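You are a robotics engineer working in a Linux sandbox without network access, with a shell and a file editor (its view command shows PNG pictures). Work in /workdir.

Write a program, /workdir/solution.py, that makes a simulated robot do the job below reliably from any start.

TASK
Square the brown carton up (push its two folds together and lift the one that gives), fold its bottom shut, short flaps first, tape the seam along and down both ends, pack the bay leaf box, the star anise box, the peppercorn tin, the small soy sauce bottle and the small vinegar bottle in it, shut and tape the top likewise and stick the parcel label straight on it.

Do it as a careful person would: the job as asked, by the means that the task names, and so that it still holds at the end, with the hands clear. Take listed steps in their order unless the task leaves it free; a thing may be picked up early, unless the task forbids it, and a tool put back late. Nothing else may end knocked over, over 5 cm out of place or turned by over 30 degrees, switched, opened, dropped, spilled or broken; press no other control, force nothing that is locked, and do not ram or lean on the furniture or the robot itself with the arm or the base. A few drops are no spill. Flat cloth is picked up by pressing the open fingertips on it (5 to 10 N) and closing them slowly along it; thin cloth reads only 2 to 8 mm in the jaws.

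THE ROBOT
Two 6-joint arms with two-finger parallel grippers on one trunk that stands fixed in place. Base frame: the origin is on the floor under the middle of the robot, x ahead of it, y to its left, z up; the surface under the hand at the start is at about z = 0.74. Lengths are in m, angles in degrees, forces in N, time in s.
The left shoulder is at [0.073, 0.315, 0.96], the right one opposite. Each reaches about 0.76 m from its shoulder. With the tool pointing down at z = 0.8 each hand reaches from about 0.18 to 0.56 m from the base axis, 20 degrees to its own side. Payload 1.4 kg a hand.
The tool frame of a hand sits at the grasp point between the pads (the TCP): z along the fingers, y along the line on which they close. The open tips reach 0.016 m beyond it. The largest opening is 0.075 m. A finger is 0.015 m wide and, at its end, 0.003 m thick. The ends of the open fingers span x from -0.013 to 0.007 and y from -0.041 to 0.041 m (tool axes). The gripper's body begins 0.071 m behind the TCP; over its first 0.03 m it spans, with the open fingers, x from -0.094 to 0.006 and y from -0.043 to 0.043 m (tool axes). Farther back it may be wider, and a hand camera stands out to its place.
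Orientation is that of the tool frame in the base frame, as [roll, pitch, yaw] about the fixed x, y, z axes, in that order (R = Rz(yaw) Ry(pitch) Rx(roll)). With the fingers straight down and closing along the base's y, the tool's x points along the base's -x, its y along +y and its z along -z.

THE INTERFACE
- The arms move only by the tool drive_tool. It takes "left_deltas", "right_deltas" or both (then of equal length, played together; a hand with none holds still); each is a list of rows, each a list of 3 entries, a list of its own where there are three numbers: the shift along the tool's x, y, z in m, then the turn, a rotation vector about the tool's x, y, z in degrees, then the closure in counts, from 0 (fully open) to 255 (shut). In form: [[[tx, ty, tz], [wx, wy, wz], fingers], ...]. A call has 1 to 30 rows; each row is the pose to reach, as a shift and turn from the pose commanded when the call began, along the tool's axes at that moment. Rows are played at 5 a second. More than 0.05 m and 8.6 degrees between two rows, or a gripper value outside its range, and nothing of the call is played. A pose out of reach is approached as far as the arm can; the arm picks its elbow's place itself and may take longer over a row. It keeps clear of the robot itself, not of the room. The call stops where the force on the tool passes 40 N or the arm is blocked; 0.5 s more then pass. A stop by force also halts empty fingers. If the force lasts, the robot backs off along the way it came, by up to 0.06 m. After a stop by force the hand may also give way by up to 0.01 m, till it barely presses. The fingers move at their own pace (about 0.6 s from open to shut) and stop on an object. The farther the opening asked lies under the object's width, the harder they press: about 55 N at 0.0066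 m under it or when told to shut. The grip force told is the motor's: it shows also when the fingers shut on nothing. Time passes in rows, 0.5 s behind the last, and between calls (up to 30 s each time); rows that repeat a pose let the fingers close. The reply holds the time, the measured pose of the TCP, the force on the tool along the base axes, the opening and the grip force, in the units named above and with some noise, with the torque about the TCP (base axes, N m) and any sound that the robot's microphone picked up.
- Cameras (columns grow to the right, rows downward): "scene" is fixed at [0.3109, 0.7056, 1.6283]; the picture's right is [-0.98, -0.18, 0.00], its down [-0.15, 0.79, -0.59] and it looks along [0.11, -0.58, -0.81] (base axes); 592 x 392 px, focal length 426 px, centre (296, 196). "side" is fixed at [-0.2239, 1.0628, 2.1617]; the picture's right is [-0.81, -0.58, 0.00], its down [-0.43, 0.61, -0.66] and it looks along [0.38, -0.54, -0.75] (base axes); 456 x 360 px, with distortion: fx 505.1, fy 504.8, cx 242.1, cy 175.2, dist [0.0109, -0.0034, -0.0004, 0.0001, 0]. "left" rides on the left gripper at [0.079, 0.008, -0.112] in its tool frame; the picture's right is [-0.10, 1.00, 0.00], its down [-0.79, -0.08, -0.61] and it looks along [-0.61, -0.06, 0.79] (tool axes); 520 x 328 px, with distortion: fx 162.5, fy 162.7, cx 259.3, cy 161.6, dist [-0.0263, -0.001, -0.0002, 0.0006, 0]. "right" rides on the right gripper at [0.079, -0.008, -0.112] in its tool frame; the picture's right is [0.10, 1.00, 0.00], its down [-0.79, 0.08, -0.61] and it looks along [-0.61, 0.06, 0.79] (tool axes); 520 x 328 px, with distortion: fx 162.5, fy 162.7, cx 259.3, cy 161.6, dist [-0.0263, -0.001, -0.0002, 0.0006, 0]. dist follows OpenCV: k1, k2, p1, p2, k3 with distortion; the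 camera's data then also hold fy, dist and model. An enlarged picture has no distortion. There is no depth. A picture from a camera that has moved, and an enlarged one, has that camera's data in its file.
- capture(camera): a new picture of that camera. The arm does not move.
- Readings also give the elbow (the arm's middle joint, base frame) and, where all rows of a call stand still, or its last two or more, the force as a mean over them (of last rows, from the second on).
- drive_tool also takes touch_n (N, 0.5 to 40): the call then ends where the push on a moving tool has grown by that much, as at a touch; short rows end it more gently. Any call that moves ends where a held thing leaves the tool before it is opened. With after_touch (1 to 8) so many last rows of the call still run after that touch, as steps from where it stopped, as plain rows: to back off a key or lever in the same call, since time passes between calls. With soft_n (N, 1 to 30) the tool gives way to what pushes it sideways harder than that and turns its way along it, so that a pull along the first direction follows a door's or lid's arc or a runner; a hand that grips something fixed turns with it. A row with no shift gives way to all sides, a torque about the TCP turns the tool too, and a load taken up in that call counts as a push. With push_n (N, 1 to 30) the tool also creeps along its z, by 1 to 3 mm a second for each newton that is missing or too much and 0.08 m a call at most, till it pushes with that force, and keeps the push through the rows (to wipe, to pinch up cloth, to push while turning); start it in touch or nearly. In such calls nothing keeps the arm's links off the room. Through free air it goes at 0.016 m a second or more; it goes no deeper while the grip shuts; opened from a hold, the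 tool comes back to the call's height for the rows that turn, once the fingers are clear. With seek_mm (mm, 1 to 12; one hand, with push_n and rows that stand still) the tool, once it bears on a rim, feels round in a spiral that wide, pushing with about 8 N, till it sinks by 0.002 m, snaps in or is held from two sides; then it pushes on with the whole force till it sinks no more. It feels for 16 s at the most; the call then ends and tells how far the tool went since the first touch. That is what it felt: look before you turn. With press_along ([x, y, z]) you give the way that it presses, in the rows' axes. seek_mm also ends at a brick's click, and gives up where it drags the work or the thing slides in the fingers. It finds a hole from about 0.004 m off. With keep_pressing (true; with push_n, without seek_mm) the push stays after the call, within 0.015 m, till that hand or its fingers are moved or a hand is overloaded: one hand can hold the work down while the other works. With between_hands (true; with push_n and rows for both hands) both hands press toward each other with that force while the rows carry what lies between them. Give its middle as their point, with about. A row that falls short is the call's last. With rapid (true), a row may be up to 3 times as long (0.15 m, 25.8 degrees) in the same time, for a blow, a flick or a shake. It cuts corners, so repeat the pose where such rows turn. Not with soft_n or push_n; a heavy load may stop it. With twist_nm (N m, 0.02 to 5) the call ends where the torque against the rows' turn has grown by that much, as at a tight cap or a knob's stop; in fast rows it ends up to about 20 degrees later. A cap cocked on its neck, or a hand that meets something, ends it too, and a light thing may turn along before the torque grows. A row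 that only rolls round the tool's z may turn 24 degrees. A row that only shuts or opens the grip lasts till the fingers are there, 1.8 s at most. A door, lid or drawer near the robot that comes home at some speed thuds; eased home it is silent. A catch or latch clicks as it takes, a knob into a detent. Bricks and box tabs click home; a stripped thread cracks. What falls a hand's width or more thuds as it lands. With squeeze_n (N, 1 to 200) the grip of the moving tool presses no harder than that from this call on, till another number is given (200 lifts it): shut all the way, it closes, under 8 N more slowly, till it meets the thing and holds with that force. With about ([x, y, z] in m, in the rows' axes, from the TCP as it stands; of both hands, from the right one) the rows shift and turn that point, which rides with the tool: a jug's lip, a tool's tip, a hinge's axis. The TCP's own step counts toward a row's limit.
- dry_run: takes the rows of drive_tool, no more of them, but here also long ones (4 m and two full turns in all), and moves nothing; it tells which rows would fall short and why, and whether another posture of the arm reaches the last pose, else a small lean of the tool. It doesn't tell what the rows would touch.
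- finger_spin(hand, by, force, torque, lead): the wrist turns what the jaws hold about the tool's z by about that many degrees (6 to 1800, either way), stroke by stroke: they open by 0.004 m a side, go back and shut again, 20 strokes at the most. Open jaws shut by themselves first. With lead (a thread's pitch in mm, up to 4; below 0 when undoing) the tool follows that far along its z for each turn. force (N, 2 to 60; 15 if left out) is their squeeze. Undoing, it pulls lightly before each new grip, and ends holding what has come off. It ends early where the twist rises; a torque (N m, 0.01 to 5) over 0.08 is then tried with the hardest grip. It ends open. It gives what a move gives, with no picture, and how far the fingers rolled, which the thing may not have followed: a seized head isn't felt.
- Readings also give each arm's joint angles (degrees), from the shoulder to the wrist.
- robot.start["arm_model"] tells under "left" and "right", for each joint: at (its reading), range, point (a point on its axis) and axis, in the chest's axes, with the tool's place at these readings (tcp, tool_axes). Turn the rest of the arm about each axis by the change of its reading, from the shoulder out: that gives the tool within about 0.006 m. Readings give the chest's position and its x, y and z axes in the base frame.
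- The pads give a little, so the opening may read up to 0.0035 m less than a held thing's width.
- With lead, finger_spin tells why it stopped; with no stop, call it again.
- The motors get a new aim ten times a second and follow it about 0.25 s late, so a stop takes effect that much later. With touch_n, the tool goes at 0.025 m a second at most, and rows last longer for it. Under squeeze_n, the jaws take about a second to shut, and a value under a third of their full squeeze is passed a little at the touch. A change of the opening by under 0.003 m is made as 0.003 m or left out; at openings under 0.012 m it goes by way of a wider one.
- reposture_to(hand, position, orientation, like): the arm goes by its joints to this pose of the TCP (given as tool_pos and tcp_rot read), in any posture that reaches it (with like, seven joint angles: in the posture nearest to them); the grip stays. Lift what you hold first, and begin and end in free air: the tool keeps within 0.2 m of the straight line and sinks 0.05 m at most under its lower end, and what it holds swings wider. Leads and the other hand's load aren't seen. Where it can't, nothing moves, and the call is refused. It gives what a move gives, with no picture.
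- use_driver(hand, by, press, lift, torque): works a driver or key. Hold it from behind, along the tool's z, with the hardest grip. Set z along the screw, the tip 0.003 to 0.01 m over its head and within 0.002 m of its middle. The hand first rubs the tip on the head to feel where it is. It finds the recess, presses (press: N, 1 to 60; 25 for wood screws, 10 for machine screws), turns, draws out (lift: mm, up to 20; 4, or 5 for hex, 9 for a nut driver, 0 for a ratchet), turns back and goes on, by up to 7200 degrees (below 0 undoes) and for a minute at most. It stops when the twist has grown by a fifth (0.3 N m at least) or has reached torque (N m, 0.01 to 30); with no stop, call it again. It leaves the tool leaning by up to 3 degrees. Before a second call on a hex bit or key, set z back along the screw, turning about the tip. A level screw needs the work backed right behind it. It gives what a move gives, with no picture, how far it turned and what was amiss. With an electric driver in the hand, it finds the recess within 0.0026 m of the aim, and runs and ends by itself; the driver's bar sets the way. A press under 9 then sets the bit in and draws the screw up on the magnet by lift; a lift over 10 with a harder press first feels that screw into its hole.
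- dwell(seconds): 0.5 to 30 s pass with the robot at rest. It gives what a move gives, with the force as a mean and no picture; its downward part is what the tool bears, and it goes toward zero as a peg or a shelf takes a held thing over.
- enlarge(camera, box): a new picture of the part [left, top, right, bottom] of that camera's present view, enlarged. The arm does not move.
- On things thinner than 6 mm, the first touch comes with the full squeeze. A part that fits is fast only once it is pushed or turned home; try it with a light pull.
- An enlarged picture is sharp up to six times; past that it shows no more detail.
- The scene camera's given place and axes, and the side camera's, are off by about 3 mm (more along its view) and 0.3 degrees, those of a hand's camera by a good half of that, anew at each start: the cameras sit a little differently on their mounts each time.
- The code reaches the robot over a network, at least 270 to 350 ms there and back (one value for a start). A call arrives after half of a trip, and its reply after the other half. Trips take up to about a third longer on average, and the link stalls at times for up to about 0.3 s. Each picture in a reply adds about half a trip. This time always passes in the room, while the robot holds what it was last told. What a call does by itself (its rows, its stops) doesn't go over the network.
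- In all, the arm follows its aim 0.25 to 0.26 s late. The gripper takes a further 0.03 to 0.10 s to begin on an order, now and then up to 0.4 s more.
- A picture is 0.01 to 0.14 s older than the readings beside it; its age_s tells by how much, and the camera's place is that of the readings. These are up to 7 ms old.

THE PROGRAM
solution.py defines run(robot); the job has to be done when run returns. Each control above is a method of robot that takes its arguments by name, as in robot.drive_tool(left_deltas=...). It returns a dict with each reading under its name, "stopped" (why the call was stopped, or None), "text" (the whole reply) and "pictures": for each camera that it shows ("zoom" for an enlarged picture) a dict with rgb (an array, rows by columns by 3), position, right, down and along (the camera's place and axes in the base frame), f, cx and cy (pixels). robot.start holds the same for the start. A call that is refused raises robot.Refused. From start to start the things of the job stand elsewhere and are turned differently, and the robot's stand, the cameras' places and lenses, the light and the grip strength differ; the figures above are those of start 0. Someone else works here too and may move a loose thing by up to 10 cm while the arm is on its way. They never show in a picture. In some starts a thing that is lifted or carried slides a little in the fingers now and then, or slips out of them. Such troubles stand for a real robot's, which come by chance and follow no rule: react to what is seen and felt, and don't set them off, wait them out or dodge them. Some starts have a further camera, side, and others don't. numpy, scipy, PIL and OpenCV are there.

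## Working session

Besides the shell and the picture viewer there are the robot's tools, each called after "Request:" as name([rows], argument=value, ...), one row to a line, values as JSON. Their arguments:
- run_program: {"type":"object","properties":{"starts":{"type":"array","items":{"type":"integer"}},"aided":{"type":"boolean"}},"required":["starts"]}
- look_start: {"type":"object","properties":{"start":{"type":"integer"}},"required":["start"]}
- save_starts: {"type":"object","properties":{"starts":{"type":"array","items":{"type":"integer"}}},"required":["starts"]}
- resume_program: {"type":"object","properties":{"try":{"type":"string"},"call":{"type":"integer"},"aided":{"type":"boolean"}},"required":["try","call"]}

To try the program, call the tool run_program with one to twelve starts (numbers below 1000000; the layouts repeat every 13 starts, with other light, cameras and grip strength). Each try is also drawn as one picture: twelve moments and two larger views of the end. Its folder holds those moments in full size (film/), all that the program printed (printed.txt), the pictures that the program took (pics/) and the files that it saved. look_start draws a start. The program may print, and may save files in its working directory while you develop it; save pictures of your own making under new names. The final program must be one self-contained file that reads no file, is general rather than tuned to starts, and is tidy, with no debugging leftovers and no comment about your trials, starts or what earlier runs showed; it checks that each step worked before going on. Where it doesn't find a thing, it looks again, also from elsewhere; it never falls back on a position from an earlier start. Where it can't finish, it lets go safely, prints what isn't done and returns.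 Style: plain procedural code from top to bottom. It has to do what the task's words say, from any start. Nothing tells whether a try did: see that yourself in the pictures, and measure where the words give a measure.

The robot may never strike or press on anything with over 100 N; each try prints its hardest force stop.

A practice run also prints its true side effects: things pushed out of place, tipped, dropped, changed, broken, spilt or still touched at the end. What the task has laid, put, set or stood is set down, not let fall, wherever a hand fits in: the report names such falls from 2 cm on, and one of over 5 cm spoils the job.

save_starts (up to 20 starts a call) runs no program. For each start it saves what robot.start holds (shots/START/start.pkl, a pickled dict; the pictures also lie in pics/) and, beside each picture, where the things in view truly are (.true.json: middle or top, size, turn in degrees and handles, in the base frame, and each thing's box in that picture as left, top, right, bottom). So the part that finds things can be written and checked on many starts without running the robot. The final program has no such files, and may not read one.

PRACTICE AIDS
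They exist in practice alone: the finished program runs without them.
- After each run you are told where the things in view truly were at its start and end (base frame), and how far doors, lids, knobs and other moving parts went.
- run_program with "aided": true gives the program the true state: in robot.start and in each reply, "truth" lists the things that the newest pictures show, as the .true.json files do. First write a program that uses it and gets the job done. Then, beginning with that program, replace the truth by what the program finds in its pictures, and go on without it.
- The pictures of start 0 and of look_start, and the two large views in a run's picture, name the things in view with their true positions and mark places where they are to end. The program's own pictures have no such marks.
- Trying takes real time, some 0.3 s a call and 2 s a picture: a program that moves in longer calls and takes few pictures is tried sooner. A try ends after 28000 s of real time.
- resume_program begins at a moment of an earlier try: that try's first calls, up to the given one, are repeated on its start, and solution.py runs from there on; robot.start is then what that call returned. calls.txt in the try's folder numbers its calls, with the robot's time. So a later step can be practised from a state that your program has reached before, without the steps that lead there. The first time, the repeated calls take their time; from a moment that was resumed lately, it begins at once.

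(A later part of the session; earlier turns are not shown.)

```bash
cd /workdir && cat new/a_base.py new/b_arm.py new/c_move.py
```

```text
"""Squares up a carton, tapes its bottom, packs five goods in it, tapes its top and labels it."""
import itertools
import math

import cv2
import numpy as np
from scipy.spatial.transform import Rotation as Rot

HANDS = ("left", "right")
SIDE = {"left": 1, "right": -1}
OTHER = {"left": "right", "right": "left"}
X, Y, UP = np.eye(3)
NONE = np.zeros(3)
TABLE = 0.74
S = {}


class Trouble(Exception):
    """A step that did not work."""


# ---------------------------------------------------------------- poses

def unit(v):
    v = np.asarray(v, float)
    return v / np.linalg.norm(v, axis=-1, keepdims=True)


def sin(degrees):
    return np.sin(np.radians(degrees))


def cos(degrees):
    return np.cos(np.radians(degrees))


def wrap(degrees, period=360):
    return (degrees + period / 2) % period - period / 2


def rot(axis, degrees):
    """The turn about a unit axis, for one angle or for many."""
    K = np.array([[0, -axis[2], axis[1]], [axis[2], 0, -axis[0]], [-axis[1], axis[0], 0]])
    a = np.radians(degrees)[..., None, None]
    return np.eye(3) + np.sin(a) * K + (1 - np.cos(a)) * (K @ K)


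def pose(p=NONE, R=np.eye(3)):
    p = np.asarray(p, float)
    T = np.zeros(np.broadcast_shapes(p.shape[:-1], R.shape[:-2]) + (4, 4))
    T[..., :3, :3], T[..., :3, 3], T[..., 3, 3] = R, p, 1
    return T


def inv(T):
    return pose(-T[:3, :3].T @ T[:3, 3], T[:3, :3].T)


def apply(T, p):
    return np.asarray(p, float) @ T[:3, :3].T + T[:3, 3]


def moved(T, shift):
    return pose(T[..., :3, 3] + shift, T[..., :3, :3])


def backed(T, distance):
    return T @ pose([0, 0, -distance])


def rotvec(R):
    return np.degrees(Rot.from_matrix(R).as_rotvec())


def nudge(six):
    """The pose of a small shift (m) and turn (radians)."""
    return pose(six[:3], Rot.from_rotvec(six[3:]).as_matrix())


def aim(along, closing):
    """Tool axes for fingers that point along one direction and close along another."""
    z = unit(along)
    y = unit(np.asarray(closing, float) - z * np.dot(closing, z))
    return np.column_stack([np.cross(y, z), y, z])


def leaning(heading, tilt, roll=0.0):
    """Tool axes for fingers that lean from straight down toward a heading; with no roll they close across it."""
    return rot(UP, heading) @ rot(Y, -tilt) @ np.diag([-1.0, 1, -1]) @ rot(UP, roll)


def placed(x, y, z, yaw):
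    return pose([x, y, z], rot(UP, yaw))


def yaw_of(T):
    return math.degrees(math.atan2(T[1, 0], T[0, 0]))


def blend(A, B, s):
    w = Rot.from_matrix(A[:3, :3].T @ B[:3, :3]).as_rotvec()
    return pose(A[:3, 3] + s * (B[:3, 3] - A[:3, 3]), A[:3, :3] @ Rot.from_rotvec(w * s).as_matrix())


def apart(A, B):
    """The distance and the angle between two poses."""
    return np.linalg.norm(B[:3, 3] - A[:3, 3]), np.linalg.norm(rotvec(A[:3, :3].T @ B[:3, :3]))


def line(A, B, step=0.03, turn=7.0):
    distance, angle = apart(A, B)
    n = max(1, math.ceil(distance / step), math.ceil(angle / turn))
    return [blend(A, B, (i + 1) / n) for i in range(n)]


# ---------------------------------------------------------------- the arms and the room they need

JOINTS = [0, 1, 3, 4, 5, 6]
STIFFNESS = np.array([80.0, 80, 80, 10, 10, 10])
TIP = np.array([-0.003, 0.0, 0.016])
WRIST = np.array([-0.044, 0.0, -0.1663])
UPPER, FORE, KNEE, NECK = 0.264, 0.245, 0.06, 0.0741
READ, ARM = {}, {}


def load_arms(start):
    """READ holds the arms as their motors tell them, ARM as they truly are once they have been measured."""
    chest = pose(start["chest position"], np.array(start["chest axes"], float).T)
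    for hand in HANDS:
        model = start["arm_model"][hand]
        low, high = np.array(model["range"], float)[JOINTS].T
        READ[hand] = dict(
            side=SIDE[hand], at=np.array(model["at"], float)[JOINTS], low=low, high=high, off=np.zeros(6), seat=pose(),
            point=apply(chest, np.array(model["point"])[JOINTS]), axis=unit(np.array(model["axis"])[JOINTS]) @ chest[:3, :3].T,
            tool=chest @ pose(model["tcp"], Rot.from_matrix(np.array(model["tool_axes"], float).T).as_matrix()))
        ARM[hand] = dict(READ[hand], mount=pose())


def forward(arm, q):
    """Tool poses, joint points and joint axes for one set of joint angles or for many."""
    turns = np.asarray(q, float) + arm["off"] - arm["at"]
    T, points, axes = arm["seat"] + np.zeros(turns.shape[:-1] + (4, 4)), [], []
    for j, (point, axis) in enumerate(zip(arm["point"], arm["axis"])):
        points.append(T[..., :3, :3] @ point + T[..., :3, 3])
        axes.append(T[..., :3, :3] @ axis)
        R = rot(axis, turns[..., j])
        T = T @ pose(point - R @ point, R)
    return T @ arm["tool"], np.stack(points, -2), np.stack(axes, -2)


def postures(arm, T):
    """Joint angles, their distance from the joints' ends and balls that fill the links, for many tool poses."""
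    T = inv(arm["seat"]) @ T
    R, foot = T[:, :3, :3], np.r_[arm["point"][0, :2], arm["point"][1, 2]]
    wrist = T[:, :3, 3] + R @ WRIST
    h = np.arctan2(wrist[:, 1] - foot[1], wrist[:, 0] - foot[0])
    out, across = np.column_stack([np.cos(h), np.sin(h), 0 * h]), np.column_stack([-np.sin(h), np.cos(h), 0 * h])
    yaw = np.arcsin(np.clip((R[:, :, 2] * across).sum(1), -1, 1))
    pitch = np.arctan2(-R[:, 2, 2], (R[:, :, 2] * out).sum(1))

    def slope(angle):
        return out * np.sin(angle)[:, None] + UP * np.cos(angle)[:, None]

    top, shoulder = slope(pitch), foot + 0.02 * out
    roll = np.arctan2((R[:, :, 1] * top).sum(1), -(R[:, :, 0] * top).sum(1))
    joint4 = wrist - NECK * slope(pitch + math.pi / 2)
    r, z, fore = ((joint4 - shoulder) * out).sum(1), joint4[:, 2] - foot[2], math.hypot(FORE, KNEE)
    bend = np.arccos(np.clip((r ** 2 + z ** 2 - UPPER ** 2 - fore ** 2) / (2 * UPPER * fore), -1, 1))
    lean = np.arctan2(r, z) - np.arctan2(fore * np.sin(bend), UPPER + fore * np.cos(bend))
    third, side = bend + math.atan2(KNEE, FORE), arm["side"]
    q = np.degrees(np.column_stack([-side * h, lean, third, pitch - lean - third + math.pi / 2, math.pi / 2 + side * yaw, -side * roll])) - arm["off"]
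    room = np.minimum(np.minimum(q - arm["low"], arm["high"] - q).min(1), q[:, 2] - 30)
    elbow = shoulder + UPPER * slope(lean)
    knee = elbow + KNEE * slope(lean + third - math.pi / 2)
    links = [wrist + 0.045 * top, wrist + 0.065 * top, joint4 + 0.012 * across, joint4 - 0.012 * across, (joint4 + wrist) / 2 + 0.02 * top, elbow]
    links += [joint4 + s * (knee - joint4) for s in np.linspace(0.15, 1, 6)]
    return q, room, apply(arm["seat"], np.stack(links, 1))


LINK_RADII = np.array([0.036, 0.036, 0.04, 0.04, 0.033, 0.055] + [0.037] * 6)


def inverse(arm, T):
    return postures(arm, T[None])[0][0]


def heading(hand, p):
    d = np.asarray(p, float) - ARM[hand]["point"][0]
    return math.degrees(math.atan2(d[1], d[0]))


def beads(a, b, radius, end_radius=None, n=None):
    """A row of balls (x, y, z, radius) from one point to another."""
    n = n or max(2, math.ceil(np.linalg.norm(np.subtract(b, a)) / max(radius, 0.012)) + 1)
    return np.column_stack([np.linspace(a, b, n), np.linspace(radius, end_radius or radius, n)])


def hand_balls(opening):
    """Balls that fill the gripper and its camera, in the tool frame."""
    parts = []
    for side in (-1, 1):
        y = side * opening / 2
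        parts.append(beads([0.003, y + side * 0.002, 0.014], [-0.005, y + side * 0.013, -0.062], 0.002, 0.012, 7))
        parts.append(beads([-0.009, y + side * 0.002, 0.014], [-0.076, y + side * 0.013, -0.062], 0.002, 0.012, 8))
        parts.append(beads([-0.016, y + side * 0.007, -0.02], [-0.04, y + side * 0.013, -0.062], 0.007, 0.012, 3))
    parts += [beads([x, -0.031, -0.086], [x, 0.031, -0.086], 0.016, n=4) for x in (-0.008, -0.044, -0.080)]
    parts += [beads([-0.044, 0, -0.115], [-0.044, 0, -0.17], 0.033), beads([0.0, 0, -0.125], [0.06, 0, -0.12], 0.008, n=5), [[0.085, 0, -0.119, 0.021]]]
    return np.vstack(parts)


def carried(T, balls):
    return np.column_stack([apply(T, balls[:, :3]), balls[:, 3:]])


def outline(hand, T):
    """A few big balls round a hand and its forearm, for the other hand to keep off."""
    own = np.array([[-0.006, 0, -0.002, 0.018], [-0.02, 0, -0.035, 0.032], [-0.044, 0, -0.08, 0.06], [-0.044, 0, -0.14, 0.038],
                    [0.03, 0, -0.122, 0.02], [0.085, 0, -0.119, 0.022]])
    return np.vstack([carried(T, own), np.column_stack([postures(ARM[hand], T[None])[2][0], LINK_RADII])])


def block(T, low, high):
    """A box between two corners in frame T, as the inverse of its middle's pose and its half sizes."""
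    low, high = np.asarray(low, float), np.asarray(high, float)
    return inv(T @ pose((low + high) / 2)).astype(np.float32), (np.abs(high - low) / 2).astype(np.float32)


TRUNK = [block(pose(), [-0.15, -0.45, 0.8], [0.175, 0.45, 0.915]), block(pose(), [-0.06, -0.05, 0.9], [0.06, 0.05, 1.8])]


def gaps(points, blocks):
    """Distances from points to the nearest block, below zero inside it."""
    flat = points.reshape(-1, 3).T.astype(np.float32)
    least = np.ones(flat.shape[1], np.float32)
    for back, half in blocks:
        d = np.abs(back[:3, :3] @ flat + back[:3, 3:]) - half[:, None]
        least = np.minimum(least, np.sqrt((np.maximum(d, 0) ** 2).sum(0)) + np.minimum(d.max(0), 0))
    return least.reshape(points.shape[:-1])


def ease(hand, T, blocks, balls=(), opening=0.0, load=None, spare=0.02, touch=0.022):
    """How freely an arm takes each of many tool poses: 1 with room to spare, 0 at a joint's end or a touch.

    The fingertips may come as near as they like, by the measure of touch; load holds balls for what is in the hand."""
    q, room, links = postures(ARM[hand], T)
    score = np.minimum(np.minimum(room / 14, 0.55 + room / 90), 1)
    fit = np.flatnonzero(score > -0.5)
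    own = hand_balls(opening)
    radii = own[:, 3] - np.clip(touch - 0.25 * np.hypot(own[:, 0] - TIP[0], own[:, 2] - TIP[2]), 0, 1)
    if load is not None:
        own, radii = np.vstack([own, load]), np.r_[radii, load[:, 3]]
    middles = np.concatenate([T[fit, None, :3, 3] + own[:, :3] @ T[fit, :3, :3].transpose(0, 2, 1), links[fit]], 1)
    clear = (gaps(middles, list(blocks) + TRUNK) - np.r_[radii, LINK_RADII]).min(1)
    for ball in balls:
        clear = np.minimum(clear, (np.linalg.norm(middles - ball[:3], axis=2) - np.r_[own[:, 3], LINK_RADII]).min(1) - ball[3] - 0.005)
    score[fit] = np.minimum(score[fit], clear / spare)
    return score


def attitudes(ahead):
    """Tool axes spread evenly over what a wrist can do when its arm points along a heading."""
    ways = [(0, 0)] + [(h, tilt) for tilt in range(12, 97, 12) for h in np.linspace(-180, 180, round(30 * sin(tilt)), endpoint=False) if -tilt * cos(h) < 25]
    return np.concatenate([leaning(ahead + h, tilt, h + np.arange(-120.0, 121, 15)) for h, tilt in ways])


def sweep(hand, stops, R, point, wish, opening):
    """Tool poses, with axes out of R, that take a point of the hand through stops (place, blocks, balls) with much room and little turning."""
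    offsets = np.einsum("nij,nj->ni", R, point)
    flat = R.reshape(len(R), 9).astype(np.float32)
    turn = np.degrees(np.arccos(np.clip((flat @ flat.T - 1) / 2, -1, 1)))
    step = (turn / 60) ** 2 + turn / 150 + 50 * (turn > 32)
    total, came, scores = 0, [], []
    for i, (place, blocks, balls) in enumerate(stops):
        scores.append(ease(hand, pose(place - offsets, R), blocks, balls, opening, spare=0.035))
        if i:
            came.append((total[:, None] + step).argmin(0))
            total = (total[:, None] + step).min(0)
        total = total + 4 * (1 - scores[-1]) ** 2 + 20 * (scores[-1] < 0) + wish(i)
    picks = [total.argmin()]
    for back in came[::-1]:
        picks.insert(0, back[picks[0]])
    return [pose(stop[0] - offsets[k], R[k]) for stop, k in zip(stops, picks)], min(score[k] for score, k in zip(scores, picks))


def passage(hand, A, B, blocks, balls, opening, load):
    """Tool poses from A to B along a curve of joint angles that keeps clear of everything, and the least room on the way."""
    arm = ARM[hand]
    qa, qb = inverse(arm, A), inverse(arm, B)

    def curves(bends, n):
        s = np.linspace(0, 1, n)[None, :, None]
        return qa + s * (qb - qa) + sum(np.sin((k + 1) * math.pi * s) * bends[:, None, k] for k in range(3))

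    def judge(bends, n=24):
        q = curves(bends, n)
        T = forward(arm, q)[0]
        score = ease(hand, T.reshape(-1, 4, 4), blocks, balls, opening, load, 0.04, 0.0).reshape(len(bends), n)
        P = T[..., :3, 3]
        want = np.minimum(1, np.minimum(*[np.maximum(score[:, [i]], 0) + np.linalg.norm(P - P[:, [i]], axis=2) / 0.07 for i in (0, -1)]))
        lack = np.maximum(want - score, 0)
        steps = np.linalg.norm(np.diff(P, axis=1), axis=2) + np.linalg.norm(np.diff(q, axis=1), axis=2) / 500
        return 3 * (lack ** 2).sum(1) + 3 * lack.max(1) + n * (steps ** 2).sum(1), lack.max(1), score[:, 1:-1].min(1)

    dice, best = np.random.default_rng(0), np.zeros((3, 6))
    cost, lack, room = (v[0] for v in judge(best[None]))
    for turn in range(24):
        if lack < min(0.05 * (turn + 1), 0.45):
            break
        spread = np.outer([1, 0.4, 0.15], [14, 18, 22, 25, 20, 20]) * 0.75 ** (turn % 8)
        bends = best + spread * dice.normal(size=(48, 3, 6)) * dice.uniform(0.2, 1.3, (48, 1, 1))
        costs, lacks, rooms = judge(bends)
        k = costs.argmin()
        if costs[k] < cost:
            best, cost, lack, room = bends[k], costs[k], lacks[k], rooms[k]
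    T = forward(arm, curves(best[None], 200)[0])[0]
    turns = Rot.from_matrix(T[1:, :3, :3] @ T[:-1, :3, :3].transpose(0, 2, 1)).magnitude()
    way = np.r_[0, np.cumsum(np.maximum(np.linalg.norm(np.diff(T[:, :3, 3], axis=0), axis=1) / 0.035, turns / 0.125))]
    s = np.linspace(0, 1, math.ceil(way[-1]) + 3)[1:-1]
    return list(T[np.searchsorted(way, way[-1] * (s - 0.06 * np.sin(2 * math.pi * s)))]) + [B], room


# ---------------------------------------------------------------- moving

WIDE = 0.075


def begin(robot):
    load_arms(robot.start)
    S.update(robot=robot, reply=robot.start, things={}, opening=dict.fromkeys(HANDS, WIDE), trim=dict.fromkeys(HANDS, NONE))
    S.update(load=dict.fromkeys(HANDS), weight=dict.fromkeys(HANDS, (0, NONE)))
    S.update(sent={hand: read_pose(hand) for hand in HANDS}, told={hand: read_pose(hand) for hand in HANDS})


def read_pose(hand):
    reply = S["reply"]
    return pose(reply[hand + "_tool_pos"], Rot.from_euler("xyz", reply[hand + "_tcp_rot"], degrees=True).as_matrix())


def truly(hand, T):
    return forward(ARM[hand], inverse(READ[hand], T))[0]


def as_read(hand, T):
    """The pose to ask for so that the tool, with the weight it bears, truly comes to T; kept within the joints' ends."""
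    arm, (weight, middle) = READ[hand], S["weight"][hand]
    q = inverse(ARM[hand], pushing(hand, T, weight * UP, np.cross(T[:3, :3] @ middle, weight * UP)) if weight else T)
    return forward(arm, np.clip(q, np.maximum(arm["low"] + 1.5, [-999, -999, 19, -999, -999, -999]), arm["high"] - 1.5))[0]


def here(hand):
    return truly(hand, read_pose(hand))


def told(hand):
    return S["told"][hand]


def tip_of(hand):
    return apply(here(hand), TIP)


def width(hand):
    return S["reply"][hand + "_grip_width"]


def tip_at(place, R, point=TIP):
    return pose(place - R @ point, R)


def play(paths, **options):
    """Plays lists of tool poses, one list for each hand that moves; a stop on the way is trouble."""
    fine = {hand: [S["sent"][hand]] for hand in paths}
    for i in range(max(len(path) for path in paths.values())):
        legs = {hand: (fine[hand][-1], as_read(hand, path[min(i, len(path) - 1)])) for hand, path in paths.items()}
        n = max(len(line(A, B, 0.045, 8.0)) for A, B in legs.values())
        for hand, (A, B) in legs.items():
            fine[hand] += [blend(A, B, (k + 1) / n) for k in range(n)]
    for first in range(1, len(fine[hand]), 30):
        rows = {}
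        for hand, path in fine.items():
            closure = round(255 * (1 - S["opening"][hand] / WIDE))
            deltas = [inv(path[first - 1]) @ T for T in path[first:first + 30]]
            rows[hand + "_deltas"] = [[D[:3, 3].tolist(), rotvec(D[:3, :3]).tolist(), closure] for D in deltas]
            S["sent"][hand] = path[first:first + 30][-1]
        S["reply"] = S["robot"].drive_tool(**rows, **options)
        after_call(paths)  #dbg
        why = S["reply"]["stopped"] or ("out of reach" if "out of reach" in S["reply"]["text"] else None)
        if why:
            for hand in HANDS if S["reply"]["stopped"] else paths:
                S["sent"][hand], S["told"][hand] = read_pose(hand), here(hand)
            raise Trouble(f"the arm stopped ({why})")
    S["told"].update({hand: path[-1] for hand, path in paths.items()})


def route(hand, goals, step=0.03, turn=7.0):
    return [T for A, B in zip([told(hand)] + list(goals), goals) for T in line(A, B, step, turn)]


def go(hand, *goals, step=0.03, turn=7.0):
    play({hand: route(hand, goals, step, turn)})


def together(goals, step=0.025, turn=7.0):
    play({hand: route(hand, way, step, turn) for hand, way in goals.items()})


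def settle(hand, T, tries=2):
    """Makes up for the joints' friction until the tool rests at T."""
    for _ in range(tries):
        now, C = here(hand), told(hand)
        if np.linalg.norm(apply(T, TIP) - apply(now, TIP)) < 0.002:
            break
        go(hand, moved(C, apply(T, TIP) - apply(now, TIP)))


def jaws(hand, opening, **options):
    S["opening"][hand] = opening
    play({hand: [told(hand)] * 2}, **options)


def wait(seconds):
    S["reply"] = S["robot"].dwell(seconds=seconds)


def way_to(hand, T, blocks, opening=None, other=None):
    """A clear path for a hand, past the other hand where it is or where it is said to be."""
    opening = S["opening"][hand] if opening is None else opening
    balls = outline(OTHER[hand], here(OTHER[hand]) if other is None else other)
    if S["load"][OTHER[hand]] is not None:
        balls = np.vstack([balls, carried(here(OTHER[hand]), S["load"][OTHER[hand]])])
    path, room = passage(hand, told(hand), T, blocks, balls, max(opening, width(hand)), S["load"][hand])
    if room < 0.2: log("  travel", hand, "room", round(room, 2))  #dbg
    S["opening"][hand], S["trim"][hand] = opening, NONE
    return path


def travel(hand, T, blocks, opening=None):
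    play({hand: way_to(hand, T, blocks, opening)})


def pushing(hand, T, force=NONE, moment=NONE):
    """The pose to ask for so that the soft joints hold the tool at T while it gives this force and moment."""
    q = inverse(ARM[hand], T)
    _, points, axes = forward(ARM[hand], q)
    torque = np.cross(axes, T[:3, 3] - points) @ force + axes @ moment
    return forward(ARM[hand], q + np.degrees(torque / STIFFNESS))[0]


def effort(T, force=NONE, moment=NONE, free=NONE, point=TIP):
    """What a hand is to do: be at T and push; along free, the work decides where its point comes to rest."""
    return T, force, moment, free, point


def servo(efforts, step=0.008):
    """One step of pushing, for one hand or both; learns from where they come to rest and returns by how much they miss."""
    together({hand: [moved(pushing(hand, T, force, moment), S["trim"][hand])] for hand, (T, force, moment, _, _) in efforts.items()}, step, 5.0)
    misses = {}
    for hand, (T, _, _, free, point) in efforts.items():
        misses[hand] = miss = apply(here(hand), point) - apply(T, point)
        S["trim"][hand] = np.clip(S["trim"][hand] - 0.7 * (miss - free * (miss @ free)), -0.035, 0.035)
    return misses


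def rest_pose(hand):
    return pose([0.27, SIDE[hand] * 0.33, 1.0], leaning(0, 22))
```

```bash
cd /workdir && cat new/d_see.py new/e_things.py
```

```text
# ---------------------------------------------------------------- pictures

LENS = np.array([0.079, 0.0, -0.112])


def about(point, six):
    return pose(point) @ nudge(six) @ pose(-point)


def camera_pose(picture):
    """Where the camera truly was: its given pose, put right by what is known of the arm or the stand."""
    camera, given = picture["camera"], picture["given"]
    if camera not in HANDS:
        return S["stands"][camera] @ given
    return truly(camera, picture["read"]) @ ARM[camera]["mount"] @ inv(picture["read"]) @ given


def robot_balls():
    balls = []
    for hand in HANDS:
        T = here(hand)
        q, _, links = postures(ARM[hand], T[None])
        points = forward(ARM[hand], q[0])[1]
        balls += [carried(T, hand_balls(width(hand))), np.column_stack([links[0], LINK_RADII]), beads(points[0], points[1], 0.06), beads(points[1], points[2], 0.045)]
    return np.vstack(balls)


def develop(camera, given, read, balls):
    """A picture without distortion, with its camera's true pose and, for each pixel, how far one sees before the robot is in the way."""
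    rgb, f, cx, cy = np.ascontiguousarray(given["rgb"]), given["f"], given["cx"], given["cy"]
    valid = np.ones(rgb.shape[:2], np.uint8)
    if given.get("dist") is not None:
        lens = np.array([[f, 0, cx], [0, given["fy"], cy], [0, 0, 1]])
        cx, cy, size = cx + 20, cy + 10, (rgb.shape[1] + 40, rgb.shape[0] + 20)
        maps = cv2.initUndistortRectifyMap(lens, np.array(given["dist"], float), None, np.array([[f, 0, cx], [0, f, cy], [0, 0, 1]]), size, cv2.CV_32FC1)
        rgb, valid = cv2.remap(rgb, *maps, cv2.INTER_CUBIC, borderMode=cv2.BORDER_REPLICATE), cv2.remap(valid, *maps, cv2.INTER_NEAREST)
    axes = Rot.from_matrix(np.column_stack([given["right"], given["down"], given["along"]])).as_matrix()
    picture = dict(camera=camera, rgb=rgb, f=f, centre=np.array([cx, cy]), given=pose(given["position"], axes), read=read)
    picture["T"] = camera_pose(picture)
    h, w = valid.shape
    ways = rays(picture, np.stack(np.meshgrid(np.arange(0, w, 3) + 1, np.arange(0, h, 3) + 1), -1)).astype(np.float32)
    sight = np.full(ways.shape[:2], 9.0, np.float32)
    for ball in balls:
        to = (ball[:3] - picture["T"][:3, 3]).astype(np.float32)
        if to @ to > (ball[3] + 0.03) ** 2:
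            along = ways @ to
            hit = (along > 0) & (to @ to - along ** 2 < (ball[3] + 0.004) ** 2)
            sight[hit] = np.minimum(sight[hit], along[hit])
    sight = cv2.erode(sight, np.ones((3, 3), np.uint8)).repeat(3, 0).repeat(3, 1)[:h, :w]
    picture["sight"] = sight * cv2.erode(valid, np.ones((5, 5), np.uint8), borderValue=0)
    return picture


def look(camera, middle=None, radius=0.2):
    """A new picture; a fixed camera is enlarged on a place if one is given."""
    if middle is None or camera in HANDS:
        reply = S["robot"].capture(camera=camera)
        given = reply["pictures"][camera]
    else:
        whole = S["whole"][camera]
        uv, distance = project(whole, middle)
        size = np.array(whole["size"], float)
        half = size / 2 * min(2 * whole["f"] * radius / distance / size[1], 0.99)
        uv = np.clip(uv - whole["shift"], half, size - half)
        reply = S["robot"].enlarge(camera=camera, box=[round(v) for v in np.r_[uv - half, uv + half]])
        given = reply["pictures"]["zoom"]
    picture = develop(camera, given, read_pose(camera) if camera in HANDS else None, robot_balls())
    after_look(reply, picture)  #dbg
    return picture


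def project(picture, points):
    """Pixels and distances of points."""
    d = (np.asarray(points) - picture["T"][:3, 3]) @ picture["T"][:3, :3]
    return picture["centre"] + picture["f"] * d[..., :2] / np.maximum(d[..., 2:], 1e-3), np.linalg.norm(d, axis=-1)


def rays(picture, uv):
    xy = (np.asarray(uv) - picture["centre"]) / picture["f"]
    return unit(np.concatenate([xy, np.ones_like(xy[..., :1])], -1)) @ picture["T"][:3, :3].T


def on_level(picture, uv, z):
    way, eye = rays(picture, uv), picture["T"][:3, 3]
    return eye + way * (z - eye[2]) / np.minimum(way[..., 2:], -1e-3)


def sample(image, uv, how=cv2.INTER_LINEAR):
    """An image's values at pixels; zero outside it."""
    flat = np.clip(uv.reshape(-1, 2), -9, 9999).astype(np.float32)
    padded = np.concatenate([flat, np.zeros((-len(flat) % 256 or 256, 2), np.float32)]).reshape(-1, 256, 2)
    return cv2.remap(image, padded, None, how).reshape((-1,) + image.shape[2:])[:len(flat)].reshape(uv.shape[:-1] + image.shape[2:])


def in_sight(picture, points):
    uv, distance = project(picture, points)
    return sample(picture["sight"], uv, cv2.INTER_NEAREST) > distance + 0.01


# ---------------------------------------------------------------- measuring the arms

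SURVEY = [(14, 20, 89, 62, 118, 101), (-23, 34, 94, 73, 54, 70), (-21, 22, 112, 14, 24, 41), (-23, 49, 73, 75, 22, 6),
          (42, -28, 91, 67, 107, -12), (33, 5, 131, 11, 145, -26), (38, 8, 135, 15, 153, -77), (28, 13, 101, 56, 86, -89)]
VIEWS = [aim([0, 0, -1], X)] + [aim([a, b, -0.3], -UP) for a, b in ((1, 0), (0, 1), (0, -1), (-1, 0))]
ARM_DOUBT = [0.008] * 3 + [0.05] * 3 + [0.005] * 3 + [0.007, 0.02, 0.007] + [0.0025] * 3 + [0.004] * 3
STAND_DOUBT = [0.0035] * 3 + [0.005] * 3


def landmarks(picture):
    """Directions (in the camera's axes) and descriptions of the marks in a picture, found in views that are square to the room."""
    sift = cv2.SIFT_create(contrastThreshold=0.012, edgeThreshold=12)
    grey, free = cv2.cvtColor(picture["rgb"], cv2.COLOR_RGB2GRAY), (picture["sight"] > 5).astype(np.uint8)
    f = 260 if picture["camera"] in HANDS else 330
    n = int(1.1 * f)
    grid = np.stack([*np.meshgrid(np.arange(-n, n) / f, np.arange(-n, n) / f), np.ones((2 * n, 2 * n))], -1)
    ways, looks = [], []
    for view in VIEWS:
        uv = project(picture, picture["T"][:3, 3] + grid @ view.T)[0]
        mask = cv2.erode(sample(free, uv, cv2.INTER_NEAREST), np.ones((9, 9), np.uint8))
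        if mask.mean() < 0.03:
            continue
        image = sample(grey, uv, cv2.INTER_CUBIC)
        found = sorted(sift.detect(image, mask), key=lambda mark: -mark.response)[:500]
        marks = [cv2.KeyPoint(*at, size, 0, 0, octave) for at, size, octave in {(m.pt, m.size, m.octave) for m in found if m.size > 2.2}]
        if marks:
            marks, described = sift.compute(image, marks)
            at = (np.array([mark.pt for mark in marks]) - n) / f
            ways.append(unit(np.column_stack([at, np.ones(len(at))])) @ view.T @ picture["T"][:3, :3])
            looks.append(np.sqrt(described / described.sum(1, keepdims=True)))
    return np.vstack(ways), np.vstack(looks)


def skew(a, b, base):
    """By what angle two lines of sight, from the two ends of a base, miss each other."""
    na, nb = np.cross(base, a), np.cross(base, b)
    return (na * b).sum(-1) / np.sqrt((na ** 2).sum(-1) + (nb ** 2).sum(-1) + 1e-12)


def same_marks(pictures):
    """Rows of (one picture, another, the direction of a mark in the one, its direction in the other)."""
    marks, rows = [landmarks(picture) for picture in pictures], []
    for i, j in itertools.combinations(range(len(pictures)), 2):
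        (a, looks_a), (b, looks_b), A, B = marks[i], marks[j], pictures[i]["T"], pictures[j]["T"]
        base = B[:3, 3] - A[:3, 3]
        if np.linalg.norm(base) > 0.04:
            alike = looks_a @ looks_b.T
            k = alike.argmax(1)
            second = np.where(b[k] @ b.T > 0.9997, 0, alike).max(1)
            good = (alike.argmax(0)[k] == np.arange(len(a))) & (1 - alike.max(1) < 0.56 * (1 - second))
            good &= np.abs(skew(a @ A[:3, :3].T, b[k] @ B[:3, :3].T, base)) < 0.11
            if good.sum() >= 5:
                rows += [(i, j, *a[n], *b[k[n]]) for n in np.flatnonzero(good)]
    return np.array(rows).reshape(-1, 8)


def set_flaws(flaws):
    for hand, own in zip(HANDS, flaws[:36].reshape(2, 3, 6)):
        ARM[hand].update(off=np.degrees(own[0]), seat=about(READ[hand]["point"][0], own[1]), mount=about(LENS, own[2]))
    for (camera, whole), own in zip(S["whole"].items(), flaws[36:].reshape(-1, 6)):
        S["stands"][camera] = about(whole["given"][:3, 3], own)


def tip_height(T):
    return apply(T, [[-0.013, 0, 0.016], [0.007, 0, 0.016]])[:, 2].min()


def solve_flaws(pictures, rows, touches=()):
    """Finds the joints' offsets and the seats of arms and cameras under which all the pictures agree; returns how many marks bear them out.

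    Touches are (hand, pose as read, height of what the fingertips rested on)."""
    first, second = rows[:, :2].astype(int).T
    doubt = np.array(ARM_DOUBT * 2 + STAND_DOUBT * len(S["whole"]))

    def misses(flaws):
        set_flaws(flaws)
        T = np.array([camera_pose(picture) for picture in pictures])
        A, B = T[first], T[second]
        return np.r_[skew(np.einsum("nij,nj->ni", A[:, :3, :3], rows[:, 2:5]), np.einsum("nij,nj->ni", B[:, :3, :3], rows[:, 5:]), B[:, :3, 3] - A[:, :3, 3]),
                     [tip_height(truly(hand, read)) - height for hand, read, height in touches]]

    flaws, pair = np.zeros(len(doubt)), first * len(pictures) + second
    for scale in (0.06, 0.04, 0.02, 0.012, 0.008, 0.005, 0.004, 0.004, 0.004):
        miss = misses(flaws)
        slopes = np.column_stack([(misses(flaws + step) - miss) / 1e-5 for step in 1e-5 * np.eye(len(flaws))])
        weight = 1 / (1 + (miss[:len(rows)] / scale) ** 2) ** 2
        weight = np.r_[weight / scale ** 2 / (1 + np.bincount(pair, weight)[pair] / 15), [0.001 ** -2] * len(touches)]
        flaws = flaws - np.linalg.solve(slopes.T @ (slopes * weight[:, None]) + np.diag(doubt ** -2), slopes.T @ (weight * miss) + flaws / doubt ** 2)
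    good = np.abs(misses(flaws)) < 0.006
    for picture in pictures:
        picture["T"] = camera_pose(picture)
    log("flaws", len(rows), good.sum(), np.degrees(flaws[:6]).round(1), np.degrees(flaws[18:24]).round(1), (misses(flaws)[len(rows):] * 1000).round(1))  #dbg
    return good.sum()


def open_cameras():
    S.update(stands={}, whole={})
    for camera, given in S["robot"].start["pictures"].items():
        if camera not in HANDS:
            S["stands"][camera] = pose()
            whole = develop(camera, given, None, robot_balls())
            S["whole"][camera] = dict(whole, size=given["rgb"].shape[1::-1], shift=whole["centre"] - [given["cx"], given["cy"]])


def measure_arms():
    """Looks round with both hands, high over the table, and learns where the arms truly are; returns the pictures and their marks."""
    high = [block(pose(), [0.2, -1, 0.6], [1.2, 1, 0.85]), block(pose(), [0.58, -0.35, 0.6], [1.2, 0.45, 1.06])]
    for hand in ("right", "left"):
        travel(hand, rest_pose(hand), high)
    pictures = list(S["whole"].values())
    for shift in (0, 7):
        for q in SURVEY:
            ends = {hand: forward(ARM[hand], np.add(q, [shift, -shift, 0, 0, 0, shift]))[0] for hand in HANDS}
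            play({hand: way_to(hand, ends[hand], high + [block(pose(), [-0.3, 0, 0.6], [1, -SIDE[hand], 1.6])]) for hand in HANDS})
            pictures += [look(hand) for hand in HANDS]
        rows = same_marks(pictures)
        if solve_flaws(pictures, rows) > 500:
            return pictures, rows
    raise Trouble("the pictures do not show where the arms are")


# ---------------------------------------------------------------- finding the coloured things

def patch(colour, middle, u, v, step=0.005):
    """Probes (place, normal, area, colour) on a rectangle with half sides u and v; it faces along u x v."""
    a, b = (np.linspace(-1, 1, 2 * max(2, round(2 * np.linalg.norm(w) / step)) + 1)[1::2] for w in (u, v))
    places = (middle + a[:, None, None] * u + b[:, None] * v).reshape(-1, 3)
    normal = np.cross(u, v)
    return np.column_stack([places, np.tile([*unit(normal), 4 * np.linalg.norm(normal) / len(places), COLOURS.index(colour)], (len(places), 1))])


def brick(colour, low, high, faces="xXyYZ", step=0.005):
    middle, half = (np.array(high) + low) / 2, np.diag(np.subtract(high, low)) / 2
    parts = []
    for face in faces:
        k, sign = "xyz".index(face.lower()), 1 if face.isupper() else -1
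        parts.append(patch(colour, middle + sign * half[k], sign * half[(k + 1) % 3], half[(k + 2) % 3], step))
    return np.vstack(parts)


def frame_of(colour, low, high, wide, z=0.0):
    """Probes on a flat band round a rectangle."""
    (x0, y0), (x1, y1) = low, high
    sides = [(x0 - wide, y0, x0, y1), (x1, y0, x1 + wide, y1), (x0, y0 - wide, x1, y0), (x0, y1, x1, y1 + wide)]
    return np.vstack([brick(colour, [a, b, z - 0.001], [c, d, z], "Z", 0.008) for a, b, c, d in sides])


def turned(profile, middle=NONE, step=0.004):
    """Probes on a turned shape; its profile is a list of (colour, radius, height, next radius, next height), going up and in."""
    rows = []
    for colour, r0, z0, r1, z1 in profile:
        length = math.hypot(r1 - r0, z1 - z0)
        rings = max(1, round(length / step))
        for s in (np.arange(rings) + 0.5) / rings:
            r, z = r0 + s * (r1 - r0), z0 + s * (z1 - z0)
            n = max(5, round(2 * math.pi * r / step))
            for a in (np.arange(n) + s * rings) * 360 / n:
                out = np.array([cos(a), sin(a), 0])
                rows.append([*(middle + r * out + z * UP), *((out * (z1 - z0) + UP * (r0 - r1)) / length), 2 * math.pi * r / n * length / rings, COLOURS.index(colour)])
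    return np.array(rows)


def spice_box(colour, size):
    x, y, z = np.array(size) / 2
    return np.vstack([brick(colour, [-x, -y, -z], [x, y, z], "xXyYz"), brick(colour, [-x, y / 2, 0], [x, y, z], "Z"), brick("bright", [-x, -y, 0], [x, y / 2, z], "Z")])


def weighed(probes, factor):
    return probes * [1, 1, 1, 1, 1, 1, factor, 1]


def bottle(cap, contents):
    body = [("white", 0.022, 0.005, 0.022, 0.039), (cap, 0.022, 0.039, 0.022, 0.046), (contents, 0.022, 0.047, 0.02, 0.058), (contents, 0.02, 0.058, 0.0135, 0.066)]
    return np.vstack([turned(body, -0.0405 * UP), weighed(turned([(cap, 0.0125, 0.067, 0.0125, 0.081), (cap, 0.0125, 0.081, 0, 0.081)], -0.0405 * UP, 0.003), 4)])


COLOURS = ["bright", "white", "green", "blue", "red", "orange", "roll", "purple", "dark", "wood", "table", "other"]
GOODS = {
    "bay leaf box": dict(size=np.array([0.048, 0.085, 0.032]), round=False, probes=spice_box("green", [0.048, 0.085, 0.032])),
    "star anise box": dict(size=np.array([0.045, 0.065, 0.04]), round=False, probes=spice_box("orange", [0.045, 0.065, 0.04])),
    "peppercorn tin": dict(size=np.array([0.05, 0.05, 0.056]), round=True, probes=turned(
        [("white", 0.024, 0.004, 0.024, 0.036), ("dark", 0.024, 0.038, 0.024, 0.043), ("white", 0.025, 0.045, 0.025, 0.056), ("white", 0.025, 0.056, 0, 0.056),
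         ("other", 0.035, 0.064, 0.029, 0.056)], -0.028 * UP)),
    "small soy sauce bottle": dict(size=np.array([0.044, 0.044, 0.081]), round=True, probes=bottle("green", "dark")),
    "small vinegar bottle": dict(size=np.array([0.044, 0.044, 0.081]), round=True, probes=bottle("blue", "wood"))}
HUB = np.array([0.039, 0.01, 0.0])
GUN_PROBES = np.vstack([brick("red", [-0.1535, -0.028, -0.018], [-0.03, -0.006, 0.018], "xyYZ", 0.006),
                        turned([("red", 0.037, 0.028, 0, 0.028), ("roll", 0.053, -0.022, 0.053, 0.025), ("roll", 0.053, 0.025, 0.04, 0.025)], HUB, 0.006)])
LABEL_PROBES = brick("bright", [-0.038, -0.057, -0.001], [0.038, 0.057, 0], "Z")
FEEDER_PROBES = np.vstack([brick("dark", [-0.058, -0.026, -0.075], [0.058, 0.082, 0], "xXY", 0.012), brick("dark", [-0.058, 0.059, -0.01], [0.058, 0.082, 0], "Z"),
                           brick("dark", [-0.058, -0.026, -0.01], [-0.04, 0.059, 0], "Z"), brick("dark", [0.04, -0.026, -0.01], [0.058, 0.059, 0], "Z")])
TRAY_PROBES = np.vstack([frame_of("purple", [-0.08, -0.14], [0.08, 0.14], 0.013), frame_of("wood", [-0.1, -0.16], [0.1, 0.16], 0.008)])
BOARD = pose(NONE, aim([-sin(60), 0, cos(60)], UP))
BOARD_PROBES = np.vstack([frame_of("white", [-0.2, 0.012], [0.2, 0.293], 0.012), frame_of("other", [-0.212, 0], [0.212, 0.305], 0.02),
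                          weighed(brick("white", [-0.2, 0, -0.001], [0.2, 0.3, 0], "Z", 0.02), 0.3)])
TABLE_GRID = np.stack([*np.meshgrid(np.arange(0.3, 0.75, 0.01), np.arange(-0.6, 0.65, 0.01))], -1).reshape(-1, 2)


def ramp(value, none, full):
    return np.clip((value - none) / (full - none), 0, 1)


def colours(picture):
    """For each of the colours a map from -1 (not this colour) to 1; the table's wood is the standard for hue and brightness."""
    if "colours" not in picture:
        logs = np.log(cv2.GaussianBlur(picture["rgb"].astype(np.float32), (0, 0), 0.7) + 8)
        hues = np.dstack([logs[..., 0] - logs[..., 1], logs[..., 2] - logs[..., 1], logs.mean(2)])
        spots = np.column_stack([TABLE_GRID, np.full(len(TABLE_GRID), TABLE)])
        wood = sample(hues, project(picture, spots[in_sight(picture, spots)])[0])
        wood = wood[(np.abs(wood[:, 0] - 0.28) < 0.17) & (np.abs(wood[:, 1] + 0.39) < 0.17)]
        known = S.setdefault("wood", {})
        if len(wood) > 150:
            known[picture["camera"]] = np.r_[np.median(wood[:, :2], 0), np.percentile(wood[:, 2], 60)]
        a, b, light = (hues - known.get(picture["camera"], [0.27, -0.39, 4.8])).astype(np.float32).transpose(2, 0, 1)
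        grey = ramp(np.hypot(a + 0.18, b - 0.29), 0.25, 0.14)
        maps = dict(
            bright=ramp(light, -0.1, 0.2) * ramp(b - a, 0.12, 0.25), white=grey * ramp(light, -0.85, -0.5),
            green=ramp(a, -0.25, -0.38) * ramp(b + a, 0.05, -0.1), blue=ramp(b, 0.42, 0.55) * ramp(a, -0.15, -0.28),
            red=ramp(a, 0.15, 0.3) * ramp(a + b, 0.25, 0.45) * ramp(b - a, 0.15, 0), orange=ramp(a, 0.08, 0.2) * ramp(b, 0.25, 0.1),
            roll=ramp(a - b, 0.2, 0.45), purple=ramp(b, 0.38, 0.52) * ramp(a, -0.2, -0.08),
            dark=ramp(light, -0.1, -0.35) * ramp(b, 0, 0.12) * ramp(b, 0.58, 0.45), wood=ramp(np.hypot(a, b), 0.26, 0.14))
        maps["table"] = maps["wood"] * ramp(light, -0.65, -0.4)
        maps["other"] = 1 - maps["white"] * ramp(light, -0.3, 0)
        picture["colours"] = np.vstack([2 * maps[name] - 1 for name in COLOURS]).astype(np.float32)
    return picture["colours"]


def fineness(picture, place):
    """How much a picture counts for something at this place, by its pixels to the millimetre."""
    return min(picture["f"] / project(picture, place)[1] / 1000, 1.2) ** 2


def colour_match(picture, probes, T):
    """How well a picture agrees with a thing's probes at each of many poses, from -1 to 1; what is hidden counts as 0."""
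    turn = T[:, :3, :3].transpose(0, 2, 1)
    places = T[:, None, :3, 3] + probes[:, :3] @ turn
    uv, distance = project(picture, places)
    facing = ((probes[:, 3:6] @ turn) * (picture["T"][:3, 3] - places)).sum(-1) / distance
    weight = probes[:, 6] * np.maximum(facing - 0.1, 0)
    seen = sample(picture["sight"], uv, cv2.INTER_NEAREST) > distance + 0.01
    uv[..., 1] += probes[:, 7] * len(picture["rgb"])
    return (weight * seen * sample(colours(picture), uv)).sum(1) / (weight.sum(1) + 0.03 * probes[:, 6].sum())


def best_of(score, guess, spread, rounds=7, n=150):
    """Improves a guess of some numbers by trying many near it; returns them with their score."""
    dice, guess, cover = np.random.default_rng(0), np.array(guess, float), np.diag(np.square(spread))
    for _ in range(rounds):
        tries = dice.multivariate_normal(guess, cover, n)
        tries[0] = guess
        good = tries[np.argsort(-score(tries))[:n // 8]]
        guess, cover = good.mean(0), 0.25 * cover + np.cov(good.T)
    return guess, score(guess[None])[0]


def flat_poses(numbers, z):
    return pose(np.column_stack([numbers[:, :2], np.full(len(numbers), z)]), rot(UP, numbers[:, 2]))


def lattice(low, high, step, yaws):
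    return np.stack(np.meshgrid(np.arange(low[0], high[0], step), np.arange(low[1], high[1], step), yaws), -1).reshape(-1, 3)


def peaks(numbers, scores, count, gap):
    """The best few of many poses that are not beside one another."""
    picks, scores = [], scores.copy()
    for _ in range(count):
        picks.append(numbers[scores.argmax()])
        scores[np.linalg.norm((numbers - picks[-1])[:, :3] * [1, 1, 0.0008], axis=1) < gap] = -9
    return picks


def find(pictures, probes, z, low, high, yaws, step=0.012, rest=np.eye(4)):
    """The pose (x, y and yaw within bounds) at which a thing best fits the pictures, and how well it fits the best of them."""
    few, numbers = probes[np.random.default_rng(0).choice(len(probes), 100, p=probes[:, 6] / probes[:, 6].sum())], lattice(low, high, step, yaws)
    few[:, 6] = 1
    places = np.column_stack([numbers[::37, :2], np.full(len(numbers[::37]), z)])
    pictures = sorted(pictures, key=lambda picture: -in_sight(picture, places).mean() * fineness(picture, places.mean(0)) ** 0.5)[:8]
    rough = sum(np.concatenate([colour_match(picture, few, T @ rest) for T in np.array_split(flat_poses(numbers, z), 1 + len(numbers) // 4000)]) for picture in pictures)
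    results = []
    for start in peaks(numbers, rough, 3, 2 * step):
        weights = np.array([fineness(picture, [*start[:2], z]) for picture in pictures])
        used = np.argsort(-weights * [max(colour_match(picture, probes, flat_poses(start[None], z) @ rest)[0] + 0.3, 0.01) for picture in pictures])[:4]

        def score(tries):
            return sum(weights[k] * colour_match(pictures[k], probes[::1 + len(probes) // 500], flat_poses(tries, z) @ rest) for k in used) / weights[used].sum()

        results.append(best_of(score, start, [0.6 * step, 0.6 * step, 8 if len(yaws) > 1 else 0.01]))
    numbers = max(results, key=lambda result: result[1])[0]
    T = flat_poses(numbers[None], z) @ rest
    return T[0], max(colour_match(picture, probes, T)[0] for picture in pictures)


# ---------------------------------------------------------------- the table and the flat carton, seen from above

CELL, CORNER = 0.002, np.array([0.1, -0.9])
CELLS = CORNER + CELL * np.stack(np.meshgrid(np.arange(340), np.arange(720), indexing="ij"), -1)


def from_above(pictures, z, values):
    """The mean, over the pictures that see each cell of a level, of values(picture, the cells' pixels, which of them are seen); and its weight."""
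    places, total, weights = np.dstack([CELLS, np.full(CELLS.shape[:2], z)]), 0, 0
    for picture in pictures:
        uv, distance = project(picture, places)
        seen = (sample(picture["sight"], uv, cv2.INTER_NEAREST) > distance + 0.01).astype(np.float32)
        weight = seen * np.minimum(picture["f"] * (picture["T"][2, 3] - z) / distance ** 2 / 600, 1) ** 2
        total, weights = total + weight * values(picture, uv, seen), weights + weight
    return (total / (weights + 0.01)).astype(np.float32), weights


def table_edges(pictures):
    """The x of the table's near edge and the y of its right edge."""
    bare = from_above(pictures, TABLE, lambda picture, uv, seen: sample(colours(picture), uv + [0, COLOURS.index("table") * len(picture["rgb"])]))[0]
    x, y = CELLS[:, 0, 0], CELLS[0, :, 1]
    near = x[np.cumsum(np.percentile(bare[:, np.abs(y) < 0.45], 60, axis=1) - 0.3).argmin()]
    return near, y[np.cumsum(np.percentile(bare[(x > near + 0.02) & (x < near + 0.45)], 85, axis=0) - 0.3).argmin()]


def dark_lines(picture, uv, seen):
    light = seen * np.log(sample(picture["rgb"][..., 0].astype(np.float32), uv) + 8)
    wide, narrow = (cv2.GaussianBlur(light, (0, 0), size) / (cv2.GaussianBlur(seen, (0, 0), size) + 1e-4) for size in (4, 0.8))
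    return np.clip(wide - narrow, -0.15, 0.15)


def find_flat(pictures, low, high):
    """The flat carton by its outline, creases and slots: a frame under the middle of its lower long wall, and how clearly it shows."""
    lines = from_above(pictures, TABLE + 0.008, dark_lines)[0]
    dark, busy = np.clip(lines / 0.03, -1, 1), np.minimum(cv2.blur(np.abs(lines), (5, 5)) / 0.02, 1)
    lengthwise = np.vstack([np.linspace([x, 0.1, 0], [x, -0.25, 0], 14) for x in (-0.126, -HALF[2], HALF[2], 0.126)])
    crosswise = np.vstack([np.linspace([-0.12, y, 0], [0.12, y, 0], 12) for y in (0.11, -0.038, -0.042, -0.26)])
    plain = np.array([[x, y, 0] for x in (-0.09, -0.02, 0.02, 0.09) for y in (0.08, 0.035, -0.01, -0.07, -0.12, -0.17, -0.22)])

    def score(tries):
        T = flat_poses(tries, 0)
        return sum(weight * sample(image, ((T[:, None, :2, 3] + P @ T[:, :2, :3].transpose(0, 2, 1) - CORNER) / CELL)[..., ::-1]).mean(1)
                   for weight, image, P in ((0.55, dark, lengthwise), (0.55, dark, crosswise), (-0.4, busy, plain)))

    tries = lattice(low, high, 0.004, np.arange(-24, 25, 2))
    starts = peaks(tries, np.concatenate([score(part) for part in np.array_split(tries, 30)]), 3, 0.03)
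    _, (_, second), (numbers, best) = sorted((best_of(score, start, [0.003, 0.003, 1.5]) for start in starts), key=lambda result: result[1])
    return flat_poses(numbers[None], TABLE)[0], best + 2 * (best - second)
```

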